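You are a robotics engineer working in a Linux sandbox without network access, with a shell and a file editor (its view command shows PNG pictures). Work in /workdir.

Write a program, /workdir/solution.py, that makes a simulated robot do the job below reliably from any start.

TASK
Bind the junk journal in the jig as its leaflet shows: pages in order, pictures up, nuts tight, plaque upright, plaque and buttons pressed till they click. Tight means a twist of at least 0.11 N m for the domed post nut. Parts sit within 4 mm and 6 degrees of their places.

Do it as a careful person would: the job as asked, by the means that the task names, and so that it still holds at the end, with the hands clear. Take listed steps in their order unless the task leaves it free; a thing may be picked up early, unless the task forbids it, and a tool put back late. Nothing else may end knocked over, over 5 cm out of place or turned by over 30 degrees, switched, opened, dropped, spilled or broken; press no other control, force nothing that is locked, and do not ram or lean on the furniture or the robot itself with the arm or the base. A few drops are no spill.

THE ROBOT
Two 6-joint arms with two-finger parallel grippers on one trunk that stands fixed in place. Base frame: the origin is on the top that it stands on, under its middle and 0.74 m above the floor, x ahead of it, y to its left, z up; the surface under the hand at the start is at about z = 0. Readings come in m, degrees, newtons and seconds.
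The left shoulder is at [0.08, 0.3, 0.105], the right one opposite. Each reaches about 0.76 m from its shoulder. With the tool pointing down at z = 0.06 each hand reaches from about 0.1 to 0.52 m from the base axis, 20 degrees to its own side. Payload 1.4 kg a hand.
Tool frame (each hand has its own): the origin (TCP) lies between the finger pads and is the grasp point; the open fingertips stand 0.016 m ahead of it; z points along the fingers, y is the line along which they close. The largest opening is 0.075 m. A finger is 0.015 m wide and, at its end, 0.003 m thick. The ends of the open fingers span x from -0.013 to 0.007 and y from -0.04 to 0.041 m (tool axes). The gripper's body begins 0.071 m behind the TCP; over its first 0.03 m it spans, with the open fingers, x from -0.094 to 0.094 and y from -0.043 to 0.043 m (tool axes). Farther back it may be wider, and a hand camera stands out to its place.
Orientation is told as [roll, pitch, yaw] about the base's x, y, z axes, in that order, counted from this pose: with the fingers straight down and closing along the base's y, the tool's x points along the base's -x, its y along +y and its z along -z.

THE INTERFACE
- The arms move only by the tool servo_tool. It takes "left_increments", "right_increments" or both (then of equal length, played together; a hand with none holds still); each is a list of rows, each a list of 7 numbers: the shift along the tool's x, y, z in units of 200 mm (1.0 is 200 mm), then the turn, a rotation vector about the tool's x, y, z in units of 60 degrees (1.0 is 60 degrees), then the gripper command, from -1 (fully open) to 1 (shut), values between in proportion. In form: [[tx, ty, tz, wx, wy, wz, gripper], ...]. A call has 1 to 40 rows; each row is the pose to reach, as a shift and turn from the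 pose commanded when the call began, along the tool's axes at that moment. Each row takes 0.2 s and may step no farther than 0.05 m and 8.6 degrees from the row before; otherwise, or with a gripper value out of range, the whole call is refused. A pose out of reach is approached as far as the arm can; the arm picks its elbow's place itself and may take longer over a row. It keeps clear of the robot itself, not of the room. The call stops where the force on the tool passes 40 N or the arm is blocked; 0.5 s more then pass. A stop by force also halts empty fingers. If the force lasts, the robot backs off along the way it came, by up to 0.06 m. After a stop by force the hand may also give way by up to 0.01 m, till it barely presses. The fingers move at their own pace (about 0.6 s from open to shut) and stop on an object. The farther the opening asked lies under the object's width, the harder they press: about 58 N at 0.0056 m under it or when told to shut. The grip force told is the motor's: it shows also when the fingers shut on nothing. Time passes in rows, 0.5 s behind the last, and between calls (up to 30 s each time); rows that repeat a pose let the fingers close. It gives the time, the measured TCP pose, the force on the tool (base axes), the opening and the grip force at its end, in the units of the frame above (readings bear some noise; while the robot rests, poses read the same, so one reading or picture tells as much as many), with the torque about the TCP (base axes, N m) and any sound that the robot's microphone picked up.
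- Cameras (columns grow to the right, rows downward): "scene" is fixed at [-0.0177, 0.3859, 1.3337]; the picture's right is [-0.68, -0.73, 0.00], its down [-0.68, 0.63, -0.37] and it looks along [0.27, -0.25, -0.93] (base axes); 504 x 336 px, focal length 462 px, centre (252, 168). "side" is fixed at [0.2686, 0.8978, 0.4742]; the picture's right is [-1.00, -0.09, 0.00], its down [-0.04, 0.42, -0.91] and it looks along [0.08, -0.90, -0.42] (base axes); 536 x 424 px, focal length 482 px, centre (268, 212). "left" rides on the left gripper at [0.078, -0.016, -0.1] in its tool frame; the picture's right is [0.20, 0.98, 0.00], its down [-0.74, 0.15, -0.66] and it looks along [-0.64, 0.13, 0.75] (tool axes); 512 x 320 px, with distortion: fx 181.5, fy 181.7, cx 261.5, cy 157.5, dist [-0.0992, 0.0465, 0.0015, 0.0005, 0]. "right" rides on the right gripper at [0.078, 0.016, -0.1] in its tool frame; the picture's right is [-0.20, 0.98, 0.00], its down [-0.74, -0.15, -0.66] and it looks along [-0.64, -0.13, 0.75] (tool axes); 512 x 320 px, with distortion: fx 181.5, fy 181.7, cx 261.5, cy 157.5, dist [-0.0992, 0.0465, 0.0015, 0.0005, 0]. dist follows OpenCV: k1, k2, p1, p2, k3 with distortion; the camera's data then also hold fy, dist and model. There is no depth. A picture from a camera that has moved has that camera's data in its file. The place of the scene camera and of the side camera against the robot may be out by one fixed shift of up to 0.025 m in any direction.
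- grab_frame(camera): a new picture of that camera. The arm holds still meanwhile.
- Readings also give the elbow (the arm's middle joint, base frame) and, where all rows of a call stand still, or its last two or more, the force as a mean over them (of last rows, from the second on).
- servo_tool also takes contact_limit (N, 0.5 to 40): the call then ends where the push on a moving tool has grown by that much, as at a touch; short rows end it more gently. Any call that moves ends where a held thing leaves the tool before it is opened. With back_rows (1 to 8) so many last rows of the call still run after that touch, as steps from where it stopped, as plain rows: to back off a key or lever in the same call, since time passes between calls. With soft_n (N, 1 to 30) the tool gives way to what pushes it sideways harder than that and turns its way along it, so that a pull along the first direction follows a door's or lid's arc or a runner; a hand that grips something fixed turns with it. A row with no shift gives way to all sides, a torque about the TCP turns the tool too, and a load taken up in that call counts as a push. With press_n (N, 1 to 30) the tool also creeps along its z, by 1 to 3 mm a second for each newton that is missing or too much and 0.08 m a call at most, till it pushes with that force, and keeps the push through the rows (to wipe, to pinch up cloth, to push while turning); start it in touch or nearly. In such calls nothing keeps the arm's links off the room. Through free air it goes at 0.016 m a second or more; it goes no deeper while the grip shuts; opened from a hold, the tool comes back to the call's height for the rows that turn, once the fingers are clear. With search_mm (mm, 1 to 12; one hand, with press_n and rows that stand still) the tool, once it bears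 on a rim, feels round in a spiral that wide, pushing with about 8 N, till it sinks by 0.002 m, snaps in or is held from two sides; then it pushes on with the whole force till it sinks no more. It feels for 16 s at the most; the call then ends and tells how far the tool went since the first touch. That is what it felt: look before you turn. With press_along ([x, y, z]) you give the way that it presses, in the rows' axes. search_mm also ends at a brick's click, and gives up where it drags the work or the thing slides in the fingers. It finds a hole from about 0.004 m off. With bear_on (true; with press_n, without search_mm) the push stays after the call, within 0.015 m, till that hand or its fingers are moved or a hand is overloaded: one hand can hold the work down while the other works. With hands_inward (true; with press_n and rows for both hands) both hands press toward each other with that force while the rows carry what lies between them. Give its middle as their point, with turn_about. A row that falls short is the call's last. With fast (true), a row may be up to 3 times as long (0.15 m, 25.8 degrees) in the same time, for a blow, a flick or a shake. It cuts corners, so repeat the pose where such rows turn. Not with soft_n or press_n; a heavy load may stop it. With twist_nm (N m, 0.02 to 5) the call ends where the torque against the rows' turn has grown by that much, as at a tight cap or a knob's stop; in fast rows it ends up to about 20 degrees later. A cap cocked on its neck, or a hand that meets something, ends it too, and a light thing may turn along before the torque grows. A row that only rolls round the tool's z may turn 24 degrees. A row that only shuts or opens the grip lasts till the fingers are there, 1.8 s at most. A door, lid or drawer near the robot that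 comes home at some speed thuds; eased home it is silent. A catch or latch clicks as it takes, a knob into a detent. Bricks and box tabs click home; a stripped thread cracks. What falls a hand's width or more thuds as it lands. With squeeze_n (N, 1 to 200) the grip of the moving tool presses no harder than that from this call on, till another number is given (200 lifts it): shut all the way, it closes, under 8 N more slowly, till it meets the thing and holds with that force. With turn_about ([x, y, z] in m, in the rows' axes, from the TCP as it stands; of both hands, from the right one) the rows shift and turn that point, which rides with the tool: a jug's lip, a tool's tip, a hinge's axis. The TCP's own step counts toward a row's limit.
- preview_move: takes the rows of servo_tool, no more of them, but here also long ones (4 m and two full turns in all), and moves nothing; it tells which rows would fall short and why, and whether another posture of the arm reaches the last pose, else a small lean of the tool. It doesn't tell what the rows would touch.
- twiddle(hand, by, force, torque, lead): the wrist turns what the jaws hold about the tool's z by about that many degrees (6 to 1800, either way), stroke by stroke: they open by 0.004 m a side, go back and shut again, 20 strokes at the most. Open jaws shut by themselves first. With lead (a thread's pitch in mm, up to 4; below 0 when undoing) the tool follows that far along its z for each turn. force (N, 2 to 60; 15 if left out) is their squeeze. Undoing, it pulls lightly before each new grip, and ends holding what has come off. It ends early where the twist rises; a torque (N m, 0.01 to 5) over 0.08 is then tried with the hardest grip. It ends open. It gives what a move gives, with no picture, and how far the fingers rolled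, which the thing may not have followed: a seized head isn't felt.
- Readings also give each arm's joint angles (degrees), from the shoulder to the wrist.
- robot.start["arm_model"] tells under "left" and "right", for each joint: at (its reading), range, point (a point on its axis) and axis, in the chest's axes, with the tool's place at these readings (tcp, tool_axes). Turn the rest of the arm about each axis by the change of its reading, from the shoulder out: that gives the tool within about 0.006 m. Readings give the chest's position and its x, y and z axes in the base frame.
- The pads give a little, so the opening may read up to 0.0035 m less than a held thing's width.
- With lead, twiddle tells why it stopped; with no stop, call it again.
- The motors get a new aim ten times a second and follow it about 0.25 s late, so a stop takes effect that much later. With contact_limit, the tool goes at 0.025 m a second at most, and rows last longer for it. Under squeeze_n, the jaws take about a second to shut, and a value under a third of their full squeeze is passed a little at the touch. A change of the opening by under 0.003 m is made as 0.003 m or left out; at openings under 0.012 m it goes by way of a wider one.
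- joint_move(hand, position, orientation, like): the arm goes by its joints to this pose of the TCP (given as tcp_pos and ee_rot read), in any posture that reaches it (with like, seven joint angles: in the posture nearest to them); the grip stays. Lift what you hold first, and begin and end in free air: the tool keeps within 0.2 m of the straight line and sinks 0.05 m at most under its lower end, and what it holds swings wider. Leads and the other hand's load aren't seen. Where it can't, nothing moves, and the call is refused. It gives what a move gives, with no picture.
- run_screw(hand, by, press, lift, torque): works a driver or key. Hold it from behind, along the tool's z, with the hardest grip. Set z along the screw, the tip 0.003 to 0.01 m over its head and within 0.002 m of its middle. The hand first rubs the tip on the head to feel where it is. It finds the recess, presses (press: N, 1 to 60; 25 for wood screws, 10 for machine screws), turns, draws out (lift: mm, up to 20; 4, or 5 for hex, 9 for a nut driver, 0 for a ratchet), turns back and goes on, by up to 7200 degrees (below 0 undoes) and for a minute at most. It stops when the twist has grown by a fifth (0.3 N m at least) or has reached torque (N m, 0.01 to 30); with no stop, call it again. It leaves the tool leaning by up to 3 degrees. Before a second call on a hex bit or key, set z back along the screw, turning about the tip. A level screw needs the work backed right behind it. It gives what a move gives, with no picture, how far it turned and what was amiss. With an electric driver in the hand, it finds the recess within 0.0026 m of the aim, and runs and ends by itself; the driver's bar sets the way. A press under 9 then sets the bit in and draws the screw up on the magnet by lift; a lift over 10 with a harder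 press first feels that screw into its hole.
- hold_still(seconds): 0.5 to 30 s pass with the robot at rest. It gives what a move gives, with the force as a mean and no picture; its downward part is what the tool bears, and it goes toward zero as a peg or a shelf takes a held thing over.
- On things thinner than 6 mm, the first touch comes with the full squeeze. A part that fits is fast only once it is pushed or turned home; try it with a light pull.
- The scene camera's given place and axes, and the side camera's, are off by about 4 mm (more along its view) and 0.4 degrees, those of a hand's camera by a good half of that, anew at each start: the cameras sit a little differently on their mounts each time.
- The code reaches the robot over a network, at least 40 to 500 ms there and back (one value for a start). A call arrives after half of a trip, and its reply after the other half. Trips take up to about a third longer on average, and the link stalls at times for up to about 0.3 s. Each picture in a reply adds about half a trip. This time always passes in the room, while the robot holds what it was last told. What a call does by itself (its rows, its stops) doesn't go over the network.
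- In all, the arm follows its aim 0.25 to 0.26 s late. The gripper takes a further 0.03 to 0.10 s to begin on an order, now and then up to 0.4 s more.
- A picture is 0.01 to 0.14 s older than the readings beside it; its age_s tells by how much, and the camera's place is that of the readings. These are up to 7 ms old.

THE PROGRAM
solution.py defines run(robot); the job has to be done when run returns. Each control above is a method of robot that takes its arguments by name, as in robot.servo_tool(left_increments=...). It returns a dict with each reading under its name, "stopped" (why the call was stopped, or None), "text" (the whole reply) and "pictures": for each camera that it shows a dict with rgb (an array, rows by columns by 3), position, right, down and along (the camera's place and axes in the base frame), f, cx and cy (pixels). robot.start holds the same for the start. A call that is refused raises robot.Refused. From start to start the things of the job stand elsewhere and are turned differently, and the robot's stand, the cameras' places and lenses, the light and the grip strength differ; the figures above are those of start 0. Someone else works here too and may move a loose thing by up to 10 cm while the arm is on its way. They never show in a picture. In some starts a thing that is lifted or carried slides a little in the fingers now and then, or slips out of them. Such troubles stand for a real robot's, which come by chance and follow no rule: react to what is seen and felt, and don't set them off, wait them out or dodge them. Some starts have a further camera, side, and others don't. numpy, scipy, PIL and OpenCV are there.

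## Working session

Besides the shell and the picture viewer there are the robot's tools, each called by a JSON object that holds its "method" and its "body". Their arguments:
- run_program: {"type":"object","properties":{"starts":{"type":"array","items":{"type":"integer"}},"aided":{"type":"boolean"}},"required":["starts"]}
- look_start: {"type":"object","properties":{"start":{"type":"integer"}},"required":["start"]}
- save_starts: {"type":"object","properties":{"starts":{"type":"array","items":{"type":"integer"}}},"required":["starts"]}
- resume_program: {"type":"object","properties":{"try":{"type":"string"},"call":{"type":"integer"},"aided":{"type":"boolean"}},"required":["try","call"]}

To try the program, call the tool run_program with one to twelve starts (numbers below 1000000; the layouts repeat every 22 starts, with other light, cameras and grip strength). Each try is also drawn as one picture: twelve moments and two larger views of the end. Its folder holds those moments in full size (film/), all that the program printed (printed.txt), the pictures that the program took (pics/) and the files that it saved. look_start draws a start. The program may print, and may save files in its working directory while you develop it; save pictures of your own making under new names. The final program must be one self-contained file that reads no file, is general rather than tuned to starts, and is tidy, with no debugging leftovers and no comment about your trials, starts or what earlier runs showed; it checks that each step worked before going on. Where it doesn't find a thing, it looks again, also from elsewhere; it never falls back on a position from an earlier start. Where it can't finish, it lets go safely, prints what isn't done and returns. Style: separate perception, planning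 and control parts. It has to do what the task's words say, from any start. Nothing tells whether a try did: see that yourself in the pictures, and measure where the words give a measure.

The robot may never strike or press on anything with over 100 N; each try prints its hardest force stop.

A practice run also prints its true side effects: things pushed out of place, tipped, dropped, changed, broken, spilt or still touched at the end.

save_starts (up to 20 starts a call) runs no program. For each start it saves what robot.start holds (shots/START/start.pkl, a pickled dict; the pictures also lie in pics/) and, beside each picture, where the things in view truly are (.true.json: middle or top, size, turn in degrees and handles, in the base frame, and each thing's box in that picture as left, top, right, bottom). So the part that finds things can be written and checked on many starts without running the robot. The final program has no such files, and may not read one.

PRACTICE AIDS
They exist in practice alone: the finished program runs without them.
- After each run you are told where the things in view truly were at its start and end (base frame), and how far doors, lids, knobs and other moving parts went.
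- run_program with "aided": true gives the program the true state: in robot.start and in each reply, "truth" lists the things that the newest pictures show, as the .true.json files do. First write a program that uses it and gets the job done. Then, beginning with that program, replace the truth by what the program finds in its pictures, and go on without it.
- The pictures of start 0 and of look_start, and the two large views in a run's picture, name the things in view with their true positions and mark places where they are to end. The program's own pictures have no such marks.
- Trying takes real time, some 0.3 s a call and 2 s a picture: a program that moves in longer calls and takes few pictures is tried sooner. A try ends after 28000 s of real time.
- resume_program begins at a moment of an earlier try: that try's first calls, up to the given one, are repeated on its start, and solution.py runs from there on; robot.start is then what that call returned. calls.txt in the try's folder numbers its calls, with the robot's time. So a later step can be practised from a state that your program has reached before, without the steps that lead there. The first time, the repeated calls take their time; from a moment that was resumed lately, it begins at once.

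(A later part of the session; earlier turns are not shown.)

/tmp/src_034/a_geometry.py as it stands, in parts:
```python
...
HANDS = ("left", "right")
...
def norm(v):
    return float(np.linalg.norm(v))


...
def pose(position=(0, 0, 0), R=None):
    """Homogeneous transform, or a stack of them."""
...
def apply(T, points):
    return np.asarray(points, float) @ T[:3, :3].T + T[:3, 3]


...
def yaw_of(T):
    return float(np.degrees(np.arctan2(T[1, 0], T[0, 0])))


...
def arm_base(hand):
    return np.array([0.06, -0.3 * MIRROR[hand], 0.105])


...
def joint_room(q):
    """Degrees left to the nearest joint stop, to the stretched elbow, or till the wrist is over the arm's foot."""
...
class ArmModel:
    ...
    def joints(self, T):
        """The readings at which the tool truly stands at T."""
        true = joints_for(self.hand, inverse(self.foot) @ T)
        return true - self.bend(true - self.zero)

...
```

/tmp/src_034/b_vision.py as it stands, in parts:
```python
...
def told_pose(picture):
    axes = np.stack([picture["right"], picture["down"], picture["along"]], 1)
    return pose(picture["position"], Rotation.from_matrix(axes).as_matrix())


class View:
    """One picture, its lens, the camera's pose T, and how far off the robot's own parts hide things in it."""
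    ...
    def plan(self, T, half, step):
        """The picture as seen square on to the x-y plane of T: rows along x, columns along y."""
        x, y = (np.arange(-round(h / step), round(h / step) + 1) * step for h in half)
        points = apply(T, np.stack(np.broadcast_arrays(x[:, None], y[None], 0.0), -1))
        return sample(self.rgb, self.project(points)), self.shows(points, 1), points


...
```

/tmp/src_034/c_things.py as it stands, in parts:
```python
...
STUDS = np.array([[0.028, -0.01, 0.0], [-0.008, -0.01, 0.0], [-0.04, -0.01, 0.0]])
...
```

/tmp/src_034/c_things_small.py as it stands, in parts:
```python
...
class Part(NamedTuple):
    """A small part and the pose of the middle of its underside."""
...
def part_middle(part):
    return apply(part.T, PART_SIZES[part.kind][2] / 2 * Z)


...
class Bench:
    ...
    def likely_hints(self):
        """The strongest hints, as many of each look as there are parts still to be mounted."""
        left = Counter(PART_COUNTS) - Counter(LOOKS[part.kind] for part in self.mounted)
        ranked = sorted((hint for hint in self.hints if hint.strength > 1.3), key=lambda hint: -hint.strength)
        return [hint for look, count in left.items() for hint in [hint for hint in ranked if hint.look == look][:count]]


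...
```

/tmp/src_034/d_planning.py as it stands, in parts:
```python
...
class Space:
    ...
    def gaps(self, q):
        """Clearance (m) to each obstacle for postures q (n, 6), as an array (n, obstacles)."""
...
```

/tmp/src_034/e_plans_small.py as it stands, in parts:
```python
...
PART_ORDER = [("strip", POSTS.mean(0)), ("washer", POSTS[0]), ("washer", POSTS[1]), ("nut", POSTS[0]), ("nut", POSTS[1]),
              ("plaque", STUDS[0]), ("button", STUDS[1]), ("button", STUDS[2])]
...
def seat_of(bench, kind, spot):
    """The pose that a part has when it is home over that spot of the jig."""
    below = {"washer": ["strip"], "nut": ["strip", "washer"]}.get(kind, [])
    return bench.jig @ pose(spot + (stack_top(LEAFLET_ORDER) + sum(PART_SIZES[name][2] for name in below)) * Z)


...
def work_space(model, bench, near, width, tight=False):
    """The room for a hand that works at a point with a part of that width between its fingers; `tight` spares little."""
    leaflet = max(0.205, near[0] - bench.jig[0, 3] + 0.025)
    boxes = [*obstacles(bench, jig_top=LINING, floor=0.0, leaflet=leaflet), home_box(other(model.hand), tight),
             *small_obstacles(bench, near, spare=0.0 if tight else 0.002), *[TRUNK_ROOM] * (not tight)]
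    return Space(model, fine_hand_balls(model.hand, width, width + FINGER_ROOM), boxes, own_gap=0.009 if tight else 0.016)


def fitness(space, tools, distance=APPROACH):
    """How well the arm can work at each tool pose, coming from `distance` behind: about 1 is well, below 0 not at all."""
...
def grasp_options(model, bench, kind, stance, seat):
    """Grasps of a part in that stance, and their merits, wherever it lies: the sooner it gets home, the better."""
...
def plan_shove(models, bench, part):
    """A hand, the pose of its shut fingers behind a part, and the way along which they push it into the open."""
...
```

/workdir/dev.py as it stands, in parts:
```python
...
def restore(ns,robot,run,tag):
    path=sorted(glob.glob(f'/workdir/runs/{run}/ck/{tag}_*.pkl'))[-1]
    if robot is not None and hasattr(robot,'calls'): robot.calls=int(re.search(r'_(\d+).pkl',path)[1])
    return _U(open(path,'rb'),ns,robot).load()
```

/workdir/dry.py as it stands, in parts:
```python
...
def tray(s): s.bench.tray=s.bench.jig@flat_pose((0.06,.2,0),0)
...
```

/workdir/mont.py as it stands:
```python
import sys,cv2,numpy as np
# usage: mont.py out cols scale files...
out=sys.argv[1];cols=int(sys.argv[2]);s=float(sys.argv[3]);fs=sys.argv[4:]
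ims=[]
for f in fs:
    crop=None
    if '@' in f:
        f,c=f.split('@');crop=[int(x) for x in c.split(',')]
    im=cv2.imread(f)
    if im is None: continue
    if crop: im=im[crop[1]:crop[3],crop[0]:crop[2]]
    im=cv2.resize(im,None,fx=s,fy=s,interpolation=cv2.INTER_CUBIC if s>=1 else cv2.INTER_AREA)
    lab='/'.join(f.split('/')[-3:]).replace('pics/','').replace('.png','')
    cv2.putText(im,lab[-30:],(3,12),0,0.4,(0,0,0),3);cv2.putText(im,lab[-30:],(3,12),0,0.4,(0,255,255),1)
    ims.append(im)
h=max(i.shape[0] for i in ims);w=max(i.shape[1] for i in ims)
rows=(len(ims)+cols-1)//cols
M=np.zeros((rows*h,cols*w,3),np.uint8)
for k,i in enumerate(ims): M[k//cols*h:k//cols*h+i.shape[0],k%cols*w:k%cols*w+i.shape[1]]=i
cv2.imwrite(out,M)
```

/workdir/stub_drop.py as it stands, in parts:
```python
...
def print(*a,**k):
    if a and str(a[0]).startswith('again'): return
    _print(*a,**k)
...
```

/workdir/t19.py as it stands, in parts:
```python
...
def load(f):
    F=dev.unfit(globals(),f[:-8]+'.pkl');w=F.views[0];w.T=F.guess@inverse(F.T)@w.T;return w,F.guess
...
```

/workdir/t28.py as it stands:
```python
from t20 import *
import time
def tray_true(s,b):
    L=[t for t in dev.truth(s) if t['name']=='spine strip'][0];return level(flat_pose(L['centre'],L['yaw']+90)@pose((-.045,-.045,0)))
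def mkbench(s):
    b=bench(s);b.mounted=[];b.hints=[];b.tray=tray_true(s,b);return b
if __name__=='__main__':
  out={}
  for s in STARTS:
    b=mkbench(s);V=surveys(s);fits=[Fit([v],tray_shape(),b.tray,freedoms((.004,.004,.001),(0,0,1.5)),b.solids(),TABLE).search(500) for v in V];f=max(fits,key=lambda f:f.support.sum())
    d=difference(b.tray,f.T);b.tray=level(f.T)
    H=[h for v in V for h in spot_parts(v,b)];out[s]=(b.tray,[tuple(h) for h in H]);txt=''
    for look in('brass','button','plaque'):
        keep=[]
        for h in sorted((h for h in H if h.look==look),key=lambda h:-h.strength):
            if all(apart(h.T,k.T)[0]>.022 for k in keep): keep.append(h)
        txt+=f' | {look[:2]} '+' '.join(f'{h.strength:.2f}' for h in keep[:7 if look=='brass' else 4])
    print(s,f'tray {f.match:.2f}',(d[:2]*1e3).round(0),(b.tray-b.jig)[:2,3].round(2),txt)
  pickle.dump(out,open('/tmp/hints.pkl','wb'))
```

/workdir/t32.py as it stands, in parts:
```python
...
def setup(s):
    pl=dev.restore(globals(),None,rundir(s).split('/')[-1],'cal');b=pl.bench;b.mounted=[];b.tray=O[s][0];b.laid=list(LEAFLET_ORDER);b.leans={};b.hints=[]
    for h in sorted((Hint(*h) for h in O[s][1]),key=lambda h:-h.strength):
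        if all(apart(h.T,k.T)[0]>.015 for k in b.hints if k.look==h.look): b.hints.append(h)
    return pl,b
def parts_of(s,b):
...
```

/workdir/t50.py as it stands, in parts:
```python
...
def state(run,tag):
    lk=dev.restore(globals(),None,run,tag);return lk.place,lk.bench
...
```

```bash
cd /workdir; cat src/a_geometry.py | sed -n '85,297p'
```

```text
    T = np.zeros(np.broadcast_shapes(position.shape[:-1], R.shape[:-2]) + (4, 4))
    T[..., :3, :3], T[..., :3, 3], T[..., 3, 3] = R, position, 1
    return T


def inverse(T):
    Rt = np.swapaxes(T[..., :3, :3], -1, -2)
    return pose(-(Rt @ T[..., :3, 3:])[..., 0], Rt)


def apply(T, points):
    return np.asarray(points, float) @ T[:3, :3].T + T[:3, 3]


def shifted(T, vector):
    """T moved along the base axes."""
    return pose(vector) @ T


def nudge(step):
    """Small motion from a shift (m) and a rotation vector (rad)."""
    return pose(step[:3], rotation(step[3:]))


def difference(A, B):
    """Shift and rotation vector that lead from A to B, in A's axes."""
    D = inverse(A) @ B
    return np.r_[D[:3, 3], rotation_vector(D[:3, :3])]


def apart(A, B):
    """Distance (m) and angle (degrees) between two poses."""
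    d = difference(A, B)
    return norm(d[:3]), float(np.degrees(norm(d[3:])))


def yaw_of(T):
    return float(np.degrees(np.arctan2(T[1, 0], T[0, 0])))


def flat_pose(position, yaw):
    return pose(position, turn(Z, yaw))


def wrap(degrees, period=360.0):
    return (degrees + period / 2) % period - period / 2


# =============================================================================
# The arms
# =============================================================================

TOOL_DOWN = np.diag([-1.0, 1.0, -1.0])
JOINT_RANGE = np.array([[-148, 173], [-88, 118], [2, 175], [-88, 88], [2, 178], [-118, 118]], float)
MIRROR = {"left": -1, "right": 1}
UPPER_ARM = 0.264
FOREARM = np.array([0.245, 0.0, 0.06])
WRIST_LINK = 0.074
WRIST_TO_TCP = np.array([0.044, 0.0, 0.1662])
FLANGE = np.array([[0, 0, 1.0], [0, 1, 0], [-1, 0, 0]])
FINGER_REACH = 0.016
MAX_OPENING = 0.075
JOINT_STIFFNESS = np.array([1.4, 1.4, 1.4, 0.175, 0.175, 0.175])


def arm_base(hand):
    return np.array([0.06, -0.3 * MIRROR[hand], 0.105])


def link_poses(hand, q):
    """Poses of upper arm, forearm, wrist link and tool for joint angles (..., 6)."""
    q, s = np.asarray(q, float), MIRROR[hand]
    swing = turns(2, s * q[..., 0])
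    upper = pose(arm_base(hand) + 0.02 * swing[..., 0], swing @ turns(1, q[..., 1]))
    fore = upper @ pose([0, 0, UPPER_ARM], turns(1, q[..., 2] - 90))
    wrist = fore @ pose(FOREARM, turns(1, q[..., 3]))
    roll = turns(2, -s * (q[..., 4] - 90)) @ turns(0, s * q[..., 5]) @ FLANGE
    return upper, fore, wrist, wrist @ pose([WRIST_LINK, 0, 0], roll) @ pose(WRIST_TO_TCP)


def forward(hand, q):
    return link_poses(hand, q)[3]


def joint_axes(hand, q):
    """Direction of each joint's axis and a point on it, both (..., 6, 3)."""
    s = MIRROR[hand]
    upper, fore, wrist, tool = link_poses(hand, q)
    centre = tool[..., :3, 3] - tool[..., :3, :3] @ WRIST_TO_TCP
    level = upper[..., :3, 1]
    axes = [0 * level + s * Z, level, level, level, -s * wrist[..., :3, 2], s * tool[..., :3, 2]]
    points = [0 * level + arm_base(hand), upper[..., :3, 3], fore[..., :3, 3], wrist[..., :3, 3], centre, centre]
    return np.stack(axes, -2), np.stack(points, -2)


def jacobian(hand, q, point=None):
    """Shift of a point on the tool (m) and its turn (rad), in base axes, per degree of each joint."""
    axes, points = joint_axes(hand, q)
    point = forward(hand, q)[:3, 3] if point is None else point
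    return np.radians(np.c_[np.cross(axes, point - points), axes].T)


def pressing(hand, rest, point, force):
    """The posture to command so that, from `rest`, the joints' own springs bear down on a point with that force."""
    torques = np.degrees(jacobian(hand, rest, point)[:3].T @ (-force * Z))
    return np.clip(rest + torques / JOINT_STIFFNESS, JOINT_RANGE[:, 0] + 1.5, JOINT_RANGE[:, 1] - 1.5)


def weight_torques(hand, q):
    """Torque (N m) that the arm's own weight puts on each joint."""
    upper, fore, wrist, tool = link_poses(hand, q)
    axes, points = joint_axes(hand, q)
    torques = np.zeros(np.shape(q))
    for T, centre, mass, joints in ((upper, (0, 0, 0.13), 1.5, 2), (fore, (0.12, 0, 0.055), 1.0, 3),
                                    (wrist, (0.06, 0, 0.05), 0.5, 4), (tool, (-0.044, 0, -0.16), 0.4, 5),
                                    (tool, (-0.03, 0, -0.09), 0.6, 6)):
        lever = (T[..., :3, :3] @ centre + T[..., :3, 3])[..., None, :] - points
        torques[..., :joints] += (np.cross(lever, -9.81 * mass * Z) * axes).sum(-1)[..., :joints]
    return torques


def joints_for(hand, T):
    """Joint angles (..., 6) that give the tool pose T; NaN where it is too far."""
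    s, R = MIRROR[hand], T[..., :3, :3]
    w = T[..., :3, 3] - R @ WRIST_TO_TCP - arm_base(hand)
    swing = np.degrees(np.arctan2(w[..., 1], w[..., 0]))
    M = turns(2, -swing) @ R @ FLANGE.T
    pitch = np.arctan2(-M[..., 2, 0], M[..., 0, 0])
    yaw = np.degrees(np.arcsin(np.clip(M[..., 1, 0], -1, 1)))
    roll = np.degrees(np.arctan2(-M[..., 1, 2], M[..., 1, 1]))
    r = np.hypot(w[..., 0], w[..., 1]) - 0.02 - WRIST_LINK * np.cos(pitch)
    h = w[..., 2] + WRIST_LINK * np.sin(pitch)
    fore = norm(FOREARM)
    cosine = (r * r + h * h - UPPER_ARM ** 2 - fore ** 2) / (2 * UPPER_ARM * fore)
    bend = np.arccos(np.where(np.abs(cosine) < 1, cosine, np.nan))
    lean = np.degrees(np.arctan2(r, h) - np.arctan2(fore * np.sin(bend), UPPER_ARM + fore * np.cos(bend)))
    elbow = np.degrees(bend + np.arctan2(FOREARM[2], FOREARM[0]))
    flex = wrap(np.degrees(pitch) - lean - elbow + 90)
    return np.stack([s * swing, lean, elbow, flex, 90 - s * yaw, s * roll], -1)


def joint_room(q):
    """Degrees left to the nearest joint stop, to the stretched elbow, or till the wrist is over the arm's foot."""
    low = np.maximum(JOINT_RANGE[:, 0], [-180, -180, 20, -180, -180, -180])
    lean, fore, wrist = np.radians(np.moveaxis(np.cumsum(q[..., 1:4], -1) - [0, 90, 90], -1, 0))
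    radius = UPPER_ARM * np.sin(lean) + FOREARM[0] * np.cos(fore) + FOREARM[2] * np.sin(fore) + WRIST_LINK * np.cos(wrist)
    room = np.minimum(np.minimum(q - low, JOINT_RANGE[:, 1] - q).min(-1), 300 * (radius - 0.05))
    return np.nan_to_num(room, nan=-99.0)


def joints_read(hand, reply):
    """Joint angles from a reply, made finer with the tool's pose as it reads."""
    q = np.delete(np.array(reply[hand + "_joint angles"], float), 2)
    T = forward(hand, q)
    R = Rotation.from_euler("xyz", reply[hand + "_ee_rot"], degrees=True).as_matrix() @ TOOL_DOWN
    weights = np.repeat([1000, 57.3], 3)
    error = weights * np.r_[reply[hand + "_tcp_pos"] - T[:3, 3], rotation_vector(R @ T[:3, :3].T)]
    A = weights[:, None] * jacobian(hand, q)
    return q + np.linalg.solve(A.T @ A + np.eye(6), A.T @ error)


class ArmModel:
    """How an arm truly stands at its readings, learnt from the places where its camera is found to be."""

    DOUBT = np.array([[0.012, 0.012, 0.004, 0.007, 0.017, 0.009],  # pose of the arm's foot
                      [1.0, 0.6, 0.6, 2.0, 1.5, 2.0],  # zero of each joint
                      [0.0, 0.05, 0.12, 0.3, 0.2, 0.2],  # give per N m
                      [0.0, 0.15, 0.1, 0.15, 0.15, 0.15],  # play that the weight takes up
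                      [0.003, 0.003, 0.003, 0.006, 0.006, 0.006]])  # seat of the camera

    def __init__(self, hand, told_mount):
        self.hand, self.told_mount, self.sightings = hand, told_mount, []
        self.pinch_middle, self.pinch_weight = 0.0, 8.0
        self.use(np.zeros(self.DOUBT.size))

    def use(self, x):
        self.x = x
        foot, self.zero, self.give, self.play, seat = x.reshape(self.DOUBT.shape) * self.DOUBT
        self.foot = pose(arm_base(self.hand)) @ nudge(foot) @ pose(-arm_base(self.hand))
        self.mount = self.told_mount @ nudge(seat)

    def bend(self, q):
        torques = weight_torques(self.hand, q)
        return self.zero + self.give * torques + self.play * np.tanh(torques / 0.05)

    def links(self, q):
        return [self.foot @ T for T in link_poses(self.hand, q + self.bend(q))]

    def tool(self, q):
        return self.links(q)[3]

    def joints(self, T):
        """The readings at which the tool truly stands at T."""
        true = joints_for(self.hand, inverse(self.foot) @ T)
        return true - self.bend(true - self.zero)

    def learn(self, q, camera, landmark):
        """Takes in that at readings q the camera stood so, as measured on a landmark with the given pose."""
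        self.sightings.append((q, inverse(camera) @ landmark, inverse(landmark)))
        readings, seen, back = (np.array(part) for part in zip(*self.sightings))

        def misses(x):
            self.use(x)
            D = back @ self.tool(readings) @ self.mount @ seen
            miss = np.c_[D[:, :3, 3] / 0.0007, rotation_vector(D[:, :3, :3]) / 0.005].ravel()
            return np.r_[miss / (1 + (miss / 2) ** 2) ** 0.25, x]

        self.use(least_squares(misses, self.x, method="lm", xtol=1e-4, ftol=1e-5).x)

    def learn_pinch(self, middle, weight):
        """Takes in where along the tool's y the middle of a held thing was seen, and how surely."""
        self.pinch_weight += weight
        self.pinch_middle += weight / self.pinch_weight * (middle - self.pinch_middle)
```

```bash
cd /workdir; (time python t32.py 3) 2>&1 | tail -5; grep -E "grasp|shove|AGAIN" runs/024_start47/log.txt | tail -12 | cut -c1-200; ls runs/024_start47/ck | tr '\n' ' '; sed -n '/out of reach/=' runs/034_start69/printed.txt | head -3; head -c 2500 runs/034_start69/printed.txt; tail -75 runs/034_start69/calls.txt | head -40 | cut -c1-120; ls runs/034_start69/pics | tail -12
```

```text
3 s:l-3(0.9) w:l-3(0.7) w:l-3(0.7) n:l3(0.9) n:l3(0.9) p:l2(0.8) b:SHOVE[0.04 0.02]l2a0L-7(0.8) b:l2(1.0) 27s

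real	0m29.901s
user	0m27.006s
sys	0m1.638s
[668 1478s c50] grasp strip left True tip [ 0.  0. -3.] tool z [ 0.  0. -1.]
[688 1527s c54] grasp washer left True tip [ 0.   0.  -2.5] tool z [ 0.  0. -1.]
[709 1580s c57] grasp washer left True tip [ 0.   0.  -2.5] tool z [ 0.  0. -1.]
[752 1698s c68] grasp nut left True tip [0.   0.   2.75] tool z [ 0.  0. -1.]
[755 1711s c68] AGAIN the nut isn't where it was 
[762 1722s c72] grasp nut left True tip [0.   0.   2.75] tool z [ 0.  0. -1.]
[827 1945s c77] grasp nut left True tip [0.   0.   2.75] tool z [ 0.  0. -1.]
[840 1973s c77] AGAIN the left arm was stopped: stopped in row 6 (left hand): the held thing left the tool; the commanded pose is now the measured one 
[840 1973s c77] AGAIN the left hand has lost what it held 
[858 2019s c87] grasp nut left True tip [0.   0.   2.75] tool z [ 0.  0. -1.]
[906 2194s c90] AGAIN the nut doesn't go on 
[916 2218s c96] grasp nut left True tip [0.   0.   2.75] tool z [ 0.  0. -1.]
p0_666.pkl p1_685.pkl p2_706.pkl p3_737.pkl p4_823.pkl s0_40.pkl s10_608.pkl s11_664.pkl s1_98.pkl s2_152.pkl s3_213.pkl s4_268.pkl s5_325.pkl s6_375.pkl s7_429.pkl s8_482.pkl s9_556.pkl 1
2
3
again, because the right arm was stopped: out of reach
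again, because the right arm was stopped: out of reach
again, because the right arm was stopped: out of reach
again, because the right arm was stopped: out of reach
again, because the right arm was stopped: out of reach
again, because the right arm was stopped: out of reach
again, because the right arm was stopped: out of reach
again, because the right arm was stopped: out of reach
again, because the right arm was stopped: out of reach
again, because the right arm was stopped: out of reach
again, because the right arm was stopped: out of reach
again, because the right arm was stopped: out of reach
again, because the right arm was stopped: out of reach
again, because the right arm was stopped: out of reach
again, because the right arm was stopped: out of reach
again, because the right arm was stopped: out of reach
again, because the right arm was stopped: out of reach
again, because joint_move was refused: it found no way there; nothing moved
again, because joint_move was refused: it found no way there; nothing moved
again, because joint_move was refused: it found no way there; nothing moved
again, because joint_move was refused: it found no way there; nothing moved
again, because joint_move was refused: it found no way there; nothing moved
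again, because joint_move was refused: it found no way there; nothing moved
Not done: button; joint_move was refused: it found no way there; nothing moved.
the left arm stays where it is: joint_move was refused: it found no way there; nothing moved
the right arm stays where it is: joint_move was refused: it found no way there; nothing moved
964 2156.2 s servo_tool
965 2156.3 s grab_frame
966 2165.7 s servo_tool
967 2171.5 s servo_tool
968 2172.5 s servo_tool
969 2179.3 s servo_tool
970 2180.1 s joint_move
971 2181.1 s servo_tool
972 2181.9 s servo_tool
973 2182.7 s joint_move
974 2183.7 s servo_tool
975 2184.4 s servo_tool
976 2185.6 s joint_move
977 2191.8 s servo_tool
978 2198.0 s servo_tool
979 2198.1 s grab_frame
980 2207.1 s servo_tool
981 2213.6 s servo_tool
982 2214.5 s servo_tool
983 2221.2 s servo_tool
984 2221.9 s joint_move
985 2222.9 s servo_tool
986 2223.7 s servo_tool
987 2224.5 s joint_move
988 2225.4 s servo_tool
989 2226.2 s servo_tool
990 2227.4 s joint_move
991 2233.4 s servo_tool
992 2239.2 s servo_tool
993 2239.3 s grab_frame
994 2248.0 s servo_tool
995 2253.8 s servo_tool
996 2254.8 s servo_tool
997 2261.4 s servo_tool
998 2262.2 s joint_move
999 2263.2 s servo_tool
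1000 2264.0 s servo_tool
1001 2264.8 s joint_move
1002 2265.8 s servo_tool
1003 2266.5 s servo_tool
959_left.json
959_left.png
968_left.json
968_left.png
975_left.json
975_left.png
978_left.json
978_left.png
981_left.json
981_left.png
990_left.json
990_left.png
```

```bash
cd /workdir; cat > t63.py <<'E'
from t32 import *
pl,b=setup(3);M=pl.rig.models
P=parts_of(3,b)
for p in P: print(p.kind,p.T[:3,3].round(3))
print('jig',b.jig[:3,3],'tray',b.tray[:3,3],yaw_of(b.tray),[M[h].foot[:3,3] for h in HANDS],[apply(M[h].foot,arm_base(h)) for h in HANDS])
part=P[6]
b.hints=[h for h in b.hints if norm(h.T[:2,3]-P[7].T[:2,3])<.011]
b.mounted=[Part(k,seat_of(b,k,s)) for k,s in PART_ORDER[:6]]
seat=seat_of(b,'button',STUDS[1])
for hand,model in M.items():
    merits,grasps=zip(*grasp_options(model,b,'button',part.T,seat))
    holds=np.array([g.hold.T for g in grasps]);tools=part.T@holds
    q=model.joints(tools);room=joint_room(q)
    sp=work_space(model,b,part_middle(part),.021,True)
    print(hand,len(grasps),(room>2).sum(),len(sp.boxes))
    ok=room>2
    G=sp.gaps(q[ok]);fit=fitness(sp,tools[ok])
    o=np.argsort(-G.min(1))[:14]
    for k in o:
        T=tools[ok][k];print('z',T[:3,2].round(2),'x',T[:3,0].round(2),'tip',(apply(holds[ok][k],.016*Z)*1e3).round(1),'q',q[ok][k].round(),'room',room[ok][k].round(),'gap',(G[k].min()*1e3).round(1),G[k].argmin(),'fit',fit[k].round(2))
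    for k,x in enumerate(sp.boxes): print(k,x.T[:3,3].round(3),x.half.round(3))
h,on,way=plan_shove(M,b,part);print(h,on.round(2),way,M[h].joints(on).round())
E
python t63.py; python mont.py v/a.png 2 1.4 runs/034_start69/pics/959_left.png runs/034_start69/pics/968_left.png shots/3/pics/000_scene.png runs/034_start69/film/$(ls runs/034_start69/film | tail -1)
```

```text
strip [0.42  0.343 0.016]
washer [0.447 0.257 0.017]
washer [0.402 0.264 0.017]
nut [0.472 0.162 0.   ]
nut [0.469 0.067 0.   ]
plaque [0.435 0.439 0.   ]
button [0.126 0.222 0.   ]
button [0.169 0.073 0.   ]
jig [0.3295 0.1384 0.    ] tray [0.3682 0.305  0.    ] -8.829419395698983 [array([ 0.028 ,  0.0067, -0.0067]), array([ 0.0246, -0.0029, -0.006 ])] [array([0.0863, 0.3062, 0.1006]), array([ 0.0828, -0.3019,  0.1029])]
left 2208 1240 16
z [ 0.  0. -1.] x [-1.  0.  0.] tip [ 3.  -0.   4.3] q [ 44. -33. 151.  58.  91.  42.] room 17.0 gap -10.3 16 fit -1.0
z [ 0.  0. -1.] x [-1.  0.  0.] tip [ 3.  -0.   3.1] q [ 44. -33. 151.  58.  91.  42.] room 17.0 gap -10.3 16 fit -1.0
z [ 0.  0. -1.] x [-1.  0.  0.] tip [ 3.  -0.   2.3] q [ 44. -33. 151.  58.  91.  42.] room 17.0 gap -10.4 16 fit -1.0
z [ 0.  0. -1.] x [-1.  0.  0.] tip [ 3.  -0.   1.5] q [ 44. -33. 151.  57.  91.  42.] room 17.0 gap -10.4 16 fit -1.0
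z [ 0.  0. -1.] x [-0.97  0.26  0.  ] tip [ 2.9 -0.8  4.3] q [ 48. -31. 150.  57.  91.  31.] room 19.0 gap -11.3 16 fit -1.0
z [ 0.  0. -1.] x [-0.97  0.26  0.  ] tip [ 2.9 -0.8  3.1] q [ 48. -31. 150.  57.  91.  31.] room 19.0 gap -11.3 16 fit -1.0
z [ 0.  0. -1.] x [-0.97  0.26  0.  ] tip [ 2.9 -0.8  2.3] q [ 48. -30. 150.  56.  91.  31.] room 19.0 gap -11.3 16 fit -1.0
z [ 0.  0. -1.] x [-0.97  0.26  0.  ] tip [ 2.9 -0.8  1.5] q [ 48. -30. 150.  56.  91.  31.] room 19.0 gap -11.3 16 fit -1.0
z [-0.47  0.   -0.88] x [-0.88  0.    0.47] tip [ 0.4 -0.   4.2] q [ 27.  -1. 142.  60.  79.  22.] room 28.0 gap -11.6 16 fit -1.0
z [-0.36  0.   -0.93] x [-0.93  0.    0.36] tip [ 0.3 -0.   4.2] q [ 30.  -9. 144.  59.  81.  26.] room 29.0 gap -12.1 16 fit -1.0
z [-0.47  0.   -0.88] x [-0.88  0.    0.47] tip [-0.2  0.   3.1] q [ 27.  -1. 142.  60.  79.  22.] room 28.0 gap -12.1 16 fit -1.0
z [-0.45  0.12 -0.88] x [-0.85  0.23  0.47] tip [ 0.4 -0.1  4.2] q [ 36.   3. 139.  61.  81.  16.] room 27.0 gap -12.5 16 fit -1.0
z [-0.26  0.   -0.97] x [-0.97  0.    0.26] tip [ 0.2 -0.   4.3] q [ 33. -16. 147.  59.  83.  30.] room 27.0 gap -12.5 16 fit -1.0
z [-0.47  0.   -0.88] x [-0.88  0.    0.47] tip [-0.6  0.   2.4] q [ 27.  -0. 142.  60.  79.  22.] room 28.0 gap -12.5 16 fit -1.0
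0 [ 0.  0. -1.] [5. 5. 1.]
1 [ 0.    -1.427  0.   ] [5. 1. 5.]
2 [0. 0. 0.] [0.05  0.05  0.065]
3 [-0.1  0.   0.5] [0.133 0.035 0.5  ]
4 [0.673 0.648 0.111] [0.17 0.7  0.05]
5 [0.38  0.578 0.   ] [0.14  0.085 0.05 ]
6 [0.33  0.918 0.   ] [0.11 0.19 0.1 ]
7 [0.33  0.138 0.   ] [0.081 0.061 0.044]
8 [ 0.329 -0.145 -0.004] [0.147 0.058 0.05 ]
9 [ 0.06  -0.3    0.105] [0.045 0.045 0.1  ]
10 [0.368 0.305 0.   ] [0.12  0.075 0.008]
11 [0.33  0.138 0.   ] [0.105 0.011 0.004]
12 [0.33  0.138 0.   ] [0.071 0.051 0.058]
13 [0.06 0.3  0.  ] [0.037 0.1   0.02 ]
14 [0.33  0.176 0.058] [0.071 0.011 0.004]
15 [0.169 0.073 0.   ] [0.011 0.011 0.013]
right 2208 445 16
z [-0.5   0.5  -0.71] x [ 0.5  -0.5  -0.71] tip [-1.7  1.7  4.1] q [ 77.  40.  79.  28.  54. -48.] room 52.0 gap -0.3 0 fit -1.0
z [-0.5   0.5  -0.71] x [ 0.5  -0.5  -0.71] tip [ 0.4 -0.4  4.1] q [ 76.  40.  80.  28.  53. -48.] room 51.0 gap -0.3 0 fit -1.0
z [-0.35  0.61 -0.71] x [ 0.35 -0.61 -0.71] tip [-1.2  2.1  4.1] q [ 79.  34.  90.  13.  63. -31.] room 61.0 gap -0.3 0 fit -1.0
z [-0.35  0.61 -0.71] x [ 0.35 -0.61 -0.71] tip [ 0.3 -0.5  4.1] q [ 79.  34.  91.  13.  63. -31.] room 61.0 gap -0.3 0 fit -1.0
z [-0.18  0.68 -0.71] x [ 0.18 -0.68 -0.71] tip [-0.6  2.4  4.1] q [ 81.  31.  97.   4.  74. -16.] room 72.0 gap -0.3 0 fit -1.0
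z [-0.18  0.68 -0.71] x [ 0.18 -0.68 -0.71] tip [ 0.1 -0.5  4.1] q [ 81.  30.  98.   4.  74. -16.] room 72.0 gap -0.3 0 fit -1.0
z [ 0.    0.71 -0.71] x [-0.   -0.71 -0.71] tip [0.  2.4 4.1] q [ 85.  29. 100.   1.  87.  -3.] room 75.0 gap -0.3 0 fit -1.0
z [ 0.    0.71 -0.71] x [-0.   -0.71 -0.71] tip [-0.  -0.6  4.1] q [ 85.  29. 101.   0.  87.  -3.] room 74.0 gap -0.3 0 fit -1.0
z [ 0.18  0.68 -0.71] x [-0.18 -0.68 -0.71] tip [0.6 2.4 4.1] q [ 88.  30.  99.   2. 100.  10.] room 76.0 gap -0.3 0 fit -1.0
z [ 0.18  0.68 -0.71] x [-0.18 -0.68 -0.71] tip [-0.1 -0.5  4.1] q [ 88.  29. 100.   1. 100.  10.] room 75.0 gap -0.3 0 fit -1.0
z [-0.25  0.43 -0.87] x [ 0.43 -0.75 -0.5 ] tip [ 0.2 -0.3  4.2] q [ 82.  43.  69.  39.  73. -33.] room 49.0 gap -0.5 9 fit -1.0
z [-0.25  0.43 -0.87] x [ 0.43 -0.75 -0.5 ] tip [-0.1  0.2  3.2] q [ 82.  43.  69.  39.  73. -33.] room 49.0 gap -1.0 9 fit -1.0
z [-0.5   0.5  -0.71] x [ 0.5  -0.5  -0.71] tip [-2.3  2.3  3.2] q [ 77.  40.  79.  28.  54. -48.] room 52.0 gap -1.1 0 fit -1.0
z [-0.5   0.5  -0.71] x [ 0.5  -0.5  -0.71] tip [-0.2  0.2  3.2] q [ 77.  40.  80.  28.  53. -48.] room 51.0 gap -1.1 0 fit -1.0
0 [ 0.  0. -1.] [5. 5. 1.]
1 [ 0.    -1.427  0.   ] [5. 1. 5.]
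2 [0. 0. 0.] [0.05  0.05  0.065]
3 [-0.1  0.   0.5] [0.133 0.035 0.5  ]
4 [0.673 0.648 0.111] [0.17 0.7  0.05]
5 [0.38  0.578 0.   ] [0.14  0.085 0.05 ]
6 [0.33  0.918 0.   ] [0.11 0.19 0.1 ]
7 [0.33  0.138 0.   ] [0.081 0.061 0.044]
8 [ 0.329 -0.145 -0.004] [0.147 0.058 0.05 ]
9 [0.06  0.3   0.105] [0.045 0.045 0.1  ]
10 [0.368 0.305 0.   ] [0.12  0.075 0.008]
11 [0.33  0.138 0.   ] [0.105 0.011 0.004]
12 [0.33  0.138 0.   ] [0.071 0.051 0.058]
13 [0.06 0.3  0.  ] [0.037 0.1   0.02 ]
14 [0.33  0.176 0.058] [0.071 0.011 0.004]
15 [0.169 0.073 0.   ] [0.011 0.011 0.013]
right [[ 0.27 -0.92 -0.29  0.11]
 [-0.77 -0.38  0.52  0.2 ]
 [-0.59  0.08 -0.81  0.02]
 [ 0.    0.    0.    1.  ]] [0.0433 0.025  0.    ] [ 82.  36.  83.  26.  70. -22.]
```

View /workdir/v/a.png

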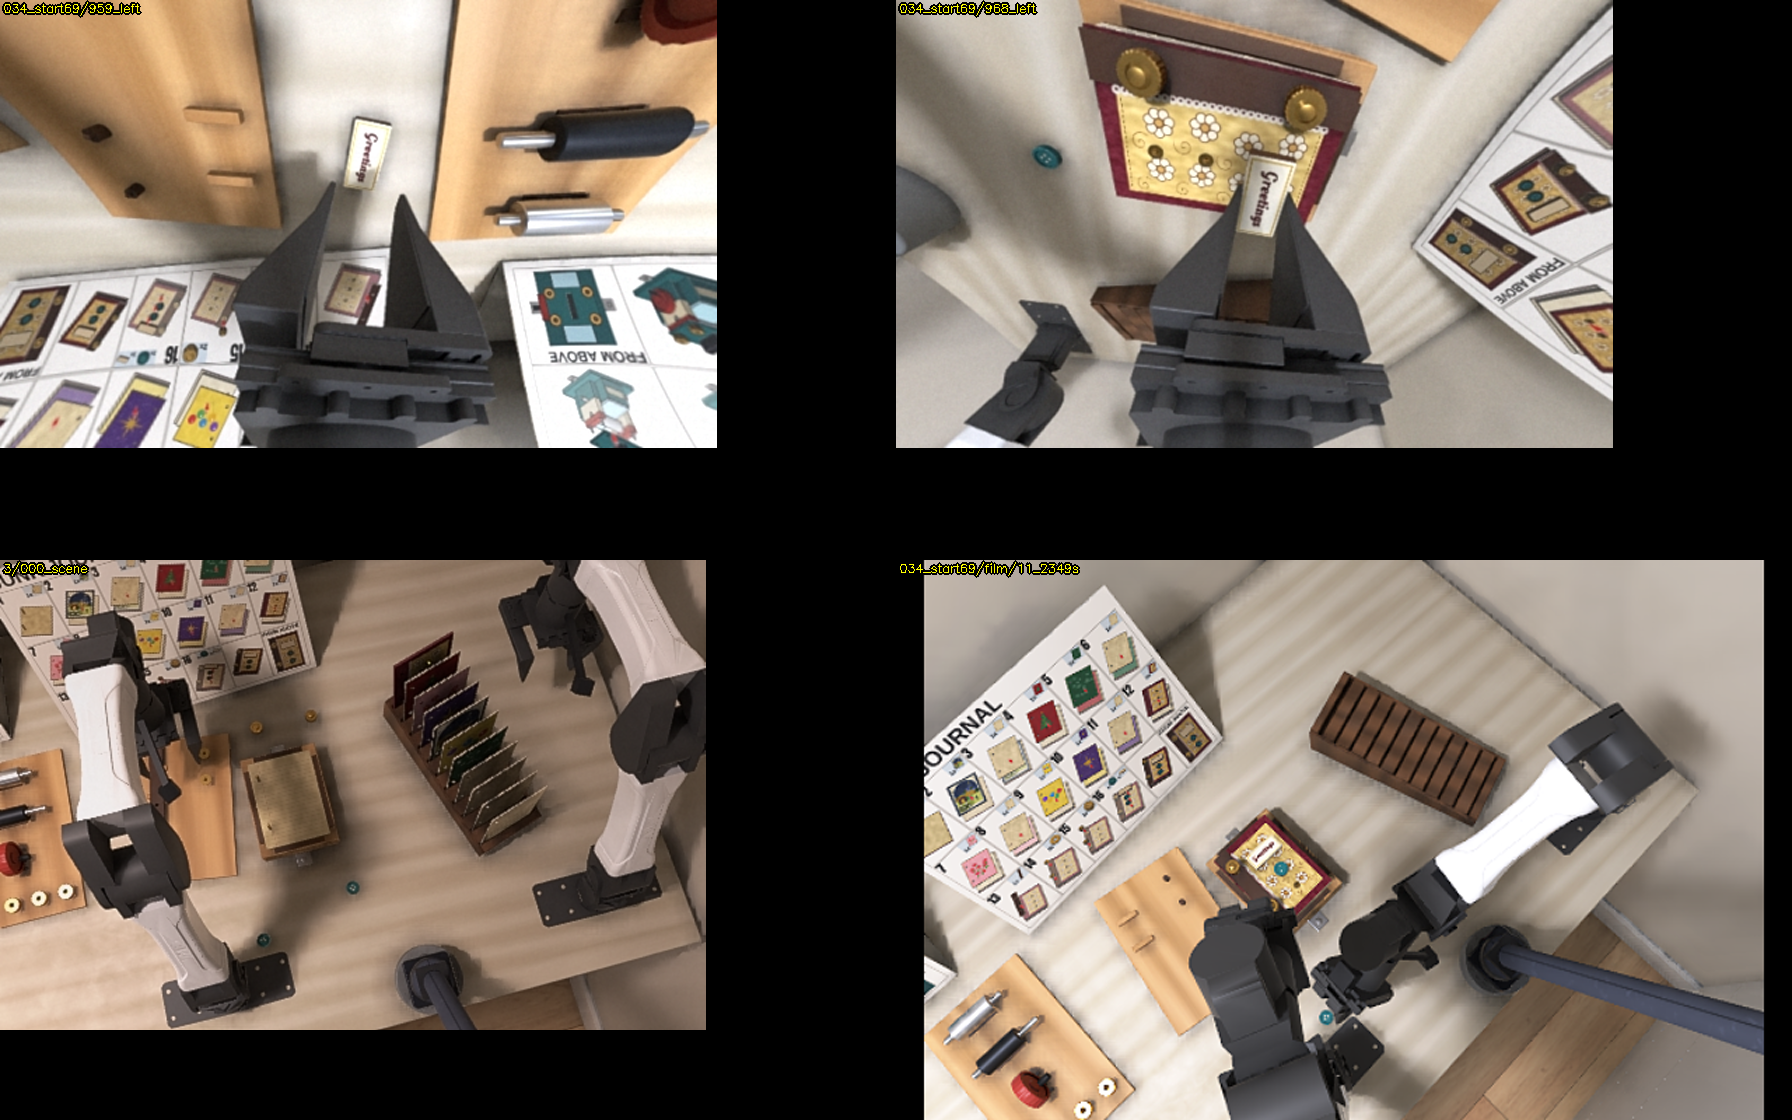

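```bash
cd /workdir; python - <<'E'
import json
for t in json.load(open('shots/3/pics/000_scene.true.json'))['things']:
    if 'page' not in str(t.get('name')): print({k:v for k,v in t.items() if k not in('handles',)})
E
cat > t64.py <<'E'
from t50 import *
for run in ('024_start47','030_start3'):
  try:
    import glob
    tags=sorted(glob.glob(f'runs/{run}/ck/*'));tag=tags[0].split('/')[-1].rsplit('_',1)[0]
    lk=dev.restore(globals(),None,run,'p4' if '47' in run else tag);pl=getattr(lk,'place',lk);b=pl.bench;M=pl.rig.models
    print(run,b.jig[:3,3],[apply(M[h].foot,arm_base(h)).round(4) for h in HANDS],[M[h].zero.round(1) for h in HANDS],[(h.look,h.T[:2,3].round(3)) for h in b.likely_hints()])
  except Exception as e: print(run,e)
for s in range(55,66):
    pl,b=state(f'029_start{s}','p0');M=pl.rig.models
    print(s,b.jig[:2,3].round(3),dev.JIG[s%22],[(apply(M[h].foot,arm_base(h))-arm_base(h)).round(3) for h in HANDS])
E
python t64.py; cat t59.py; python - <<'E'
import pickle,glob,collections,re
c=collections.Counter()
for f in glob.glob('/workdir/runs/033*/prev.pkl'):
    for h,Q,t in pickle.load(open(f,'rb')): c[re.sub(r'[-\d.]+','#',t)[:330]]+=1
for k,v in c.most_common(5): print(v,k)
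E
```

```text
{'name': 'front cover', 'centre': [0.44, -0.107, 0.117], 'size': [0.102, 0.142, 0.007], 'yaw': -72.0, 'tilt': 84, 'foot_top_z': [0.046, 0.188], 'box': [281, 51, 324, 107]}
{'name': 'spine strip', 'centre': [0.409, 0.343, 0.018], 'size': [0.022, 0.142, 0.004], 'yaw': -99.0, 'tilt': 0, 'foot_top_z': [0.016, 0.02], 'box': [106, 134, 118, 184]}
{'name': 'brass washer', 'centre': [0.436, 0.258, 0.018], 'size': [0.018, 0.018, 0.002], 'yaw': 81.0, 'tilt': 0, 'foot_top_z': [0.017, 0.019], 'box': [142, 134, 150, 142]}
{'name': 'brass washer', 'centre': [0.392, 0.265, 0.018], 'size': [0.018, 0.018, 0.002], 'yaw': 81.0, 'tilt': 0, 'foot_top_z': [0.017, 0.019], 'box': [143, 153, 151, 161]}
{'name': 'domed post nut', 'centre': [0.459, 0.072, 0.009], 'size': [0.02, 0.019, 0.017], 'yaw': 170.0, 'tilt': 0, 'foot_top_z': [0.0, 0.017], 'box': [218, 107, 227, 116]}
{'name': 'snap button', 'centre': [0.162, 0.076, 0.004], 'size': [0.021, 0.021, 0.008], 'yaw': -50.0, 'tilt': 0, 'foot_top_z': [0.0, 0.008], 'box': [247, 229, 257, 239]}
024_start47 [0.3317 0.1371 0.    ] [array([0.0886, 0.3049, 0.1024]), array([ 0.0858, -0.3046,  0.1013])] [array([ 0.3,  0.5,  0.1,  3.6, -1.6,  2. ]), array([-0.4,  0.8, -0.2,  3.9, -1.8, -0.6])] [('brass', array([0.474, 0.164])), ('button', array([0.173, 0.071])), ('button', array([0.126, 0.225])), ('plaque', array([0.44 , 0.435]))]
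030_start3 list index out of range
55 [0.266 0.135] (0.29, 0.17) [array([-0.015, -0.004, -0.001]), array([ 0.004, -0.001, -0.001])]
56 [0.264 0.085] (0.27, 0.085) [array([-0.02 , -0.009,  0.   ]), array([-0.023, -0.006,  0.002])]
57 [0.326 0.021] (0.325, 0.03) [array([ 0.023, -0.014, -0.003]), array([ 0.003, -0.022, -0.   ])]
58 [ 0.32  -0.151] (0.325, -0.17) [array([-0.011,  0.006,  0.001]), array([-0.01 ,  0.006, -0.   ])]
59 [ 0.333 -0.259] (0.28, -0.255) [array([0.007, 0.006, 0.   ]), array([-0.001,  0.003, -0.001])]
60 [0.323 0.028] (0.34, 0.05) [array([ 0.011, -0.014, -0.003]), array([-0.015, -0.014,  0.002])]
61 [0.326 0.139] (0.315, 0.145) [array([ 0.007, -0.001,  0.   ]), array([ 0.004, -0.002,  0.001])]
62 [0.33  0.137] (0.29, 0.135) [array([ 0.022, -0.003, -0.002]), array([0.011, 0.   , 0.001])]
63 [0.32  0.031] (0.33, 0.04) [array([ 0.01 , -0.01 , -0.002]), array([ 0.005, -0.009, -0.002])]
64 [0.274 0.095] (0.275, 0.085) [array([ 0.006,  0.006, -0.001]), array([0.002, 0.003, 0.001])]
65 [0.324 0.141] (0.29, 0.15) [array([ 0.011,  0.005, -0.002]), array([ 0.008, -0.003,  0.   ])]
from t50 import *
import re,collections
D=pickle.load(open('runs/033_start58/prev.pkl','rb'))+pickle.load(open('runs/033_start59/prev.pkl','rb'))
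M={h:ArmModel(h,pose()) for h in HANDS}
rows=[]
for hand,Q,t in D:
    m=re.search(r'row (\d+): ([^;]*); short by ([.\d]+) m and ([.\d]+)',t)
    rows.append((hand,Q,int(m[1])-1 if m else None,m[2] if m else t[:50],float(m[3]) if m else 0,float(m[4]) if m else 0))
def feats(hand,q):
    c=hand_balls(hand,.03);o,f,i=arm_balls(M[hand],q,c);n=len(c)
    return dict(foot=ball_gap(o[:n],i[-2:]),upper=ball_gap(o[:n],i[:-2]),wfoot=ball_gap(o[n:],i[-2:]),wupper=ball_gap(o[n:],i[:-2]),base=Box(pose(),(0.05,0.05,0.065)).gap(o),pole=Box(pose((-0.1,0,0.5)),(0.133,0.035,0.5)).gap(np.vstack([o,f])))
if __name__=='__main__':
    print(collections.Counter(r[3] for r in rows).most_common(6));print(D[0][2][:400])
    G=collections.defaultdict(list)
    for hand,Q,k,why,s,a in rows:
        if k is None: F=feats(hand,Q[-1]);w=min(F,key=F.get);G['free',w].append(F[w]);continue
        if 'body' in why or 'itself' in why:
            F=feats(hand,Q[k]);w=min(F,key=F.get);G['early' if k<13 else 'stop',w].append(F[w]+s)
    for k in sorted(G): print(k,len(G[k]),(np.percentile(G[k],[0,10,50,90,100])*1e3).round())
391 every row is in reach
50 right hand would fall short: row #, #, #, #, #, #, #, # (row #: the arm would meet the robot's body; short by # m and # degrees; no clear posture reaches the last pose from here; it does with the tool turned by [#, #, #] degrees about the base axes)
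41 right hand would fall short: row #, #, #, #, #, #, # (row #: the arm would meet the robot's body; short by # m and # degrees; no clear posture reaches the last pose from here; it does with the tool turned by [#, #, #] degrees about the base axes)
39 left hand would fall short: row #, #, #, #, #, #, #, #, # (row #: the arm would meet the robot's body; short by # m and # degrees; no clear posture reaches the last pose from here)
39 right hand would fall short: row #, #, #, #, #, #, #, #, # (row #: the arm would meet the robot's body; short by # m and # degrees; no clear posture reaches the last pose from here; it does with the tool turned by [#, #, #] degrees about the base axes)
```

```bash
cd /workdir; cat > t65.py <<'E'
from t50 import *
import json
ims=[]
for s in (3,12):
    st=pickle.load(open(f'shots/{s}/start.pkl','rb'));p=st['pictures']['scene']
    v=View(p,told_pose(p),np.array([[9,9,9,.01]]))
    img,_,pts=v.plan(pose((.1,0,0.005)),(.12,.45),.0005)
    im=np.clip(img*1.3,0,255).astype(np.uint8)[...,::-1].copy()
    px=lambda x,y:(int((y+.45)/.0005),int((x+.02)/.0005))
    for h in HANDS:
        b=arm_base(h);cv2.rectangle(im,px(b[0]-.036,b[1]-.1),px(b[0]+.036,b[1]+.1),(0,255,0),1)
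    cv2.circle(im,px(0,0),100,(0,255,0),1)
    for t in json.load(open(f'shots/{s}/pics/000_scene.true.json'))['things']:
        cv2.drawMarker(im,px(*t['centre'][:2]),(0,0,255),0,14,1)
    ims.append(im)
cv2.imwrite('v/a.png',np.vstack(ims))
E
python t65.py
```

```text
(no output)
```

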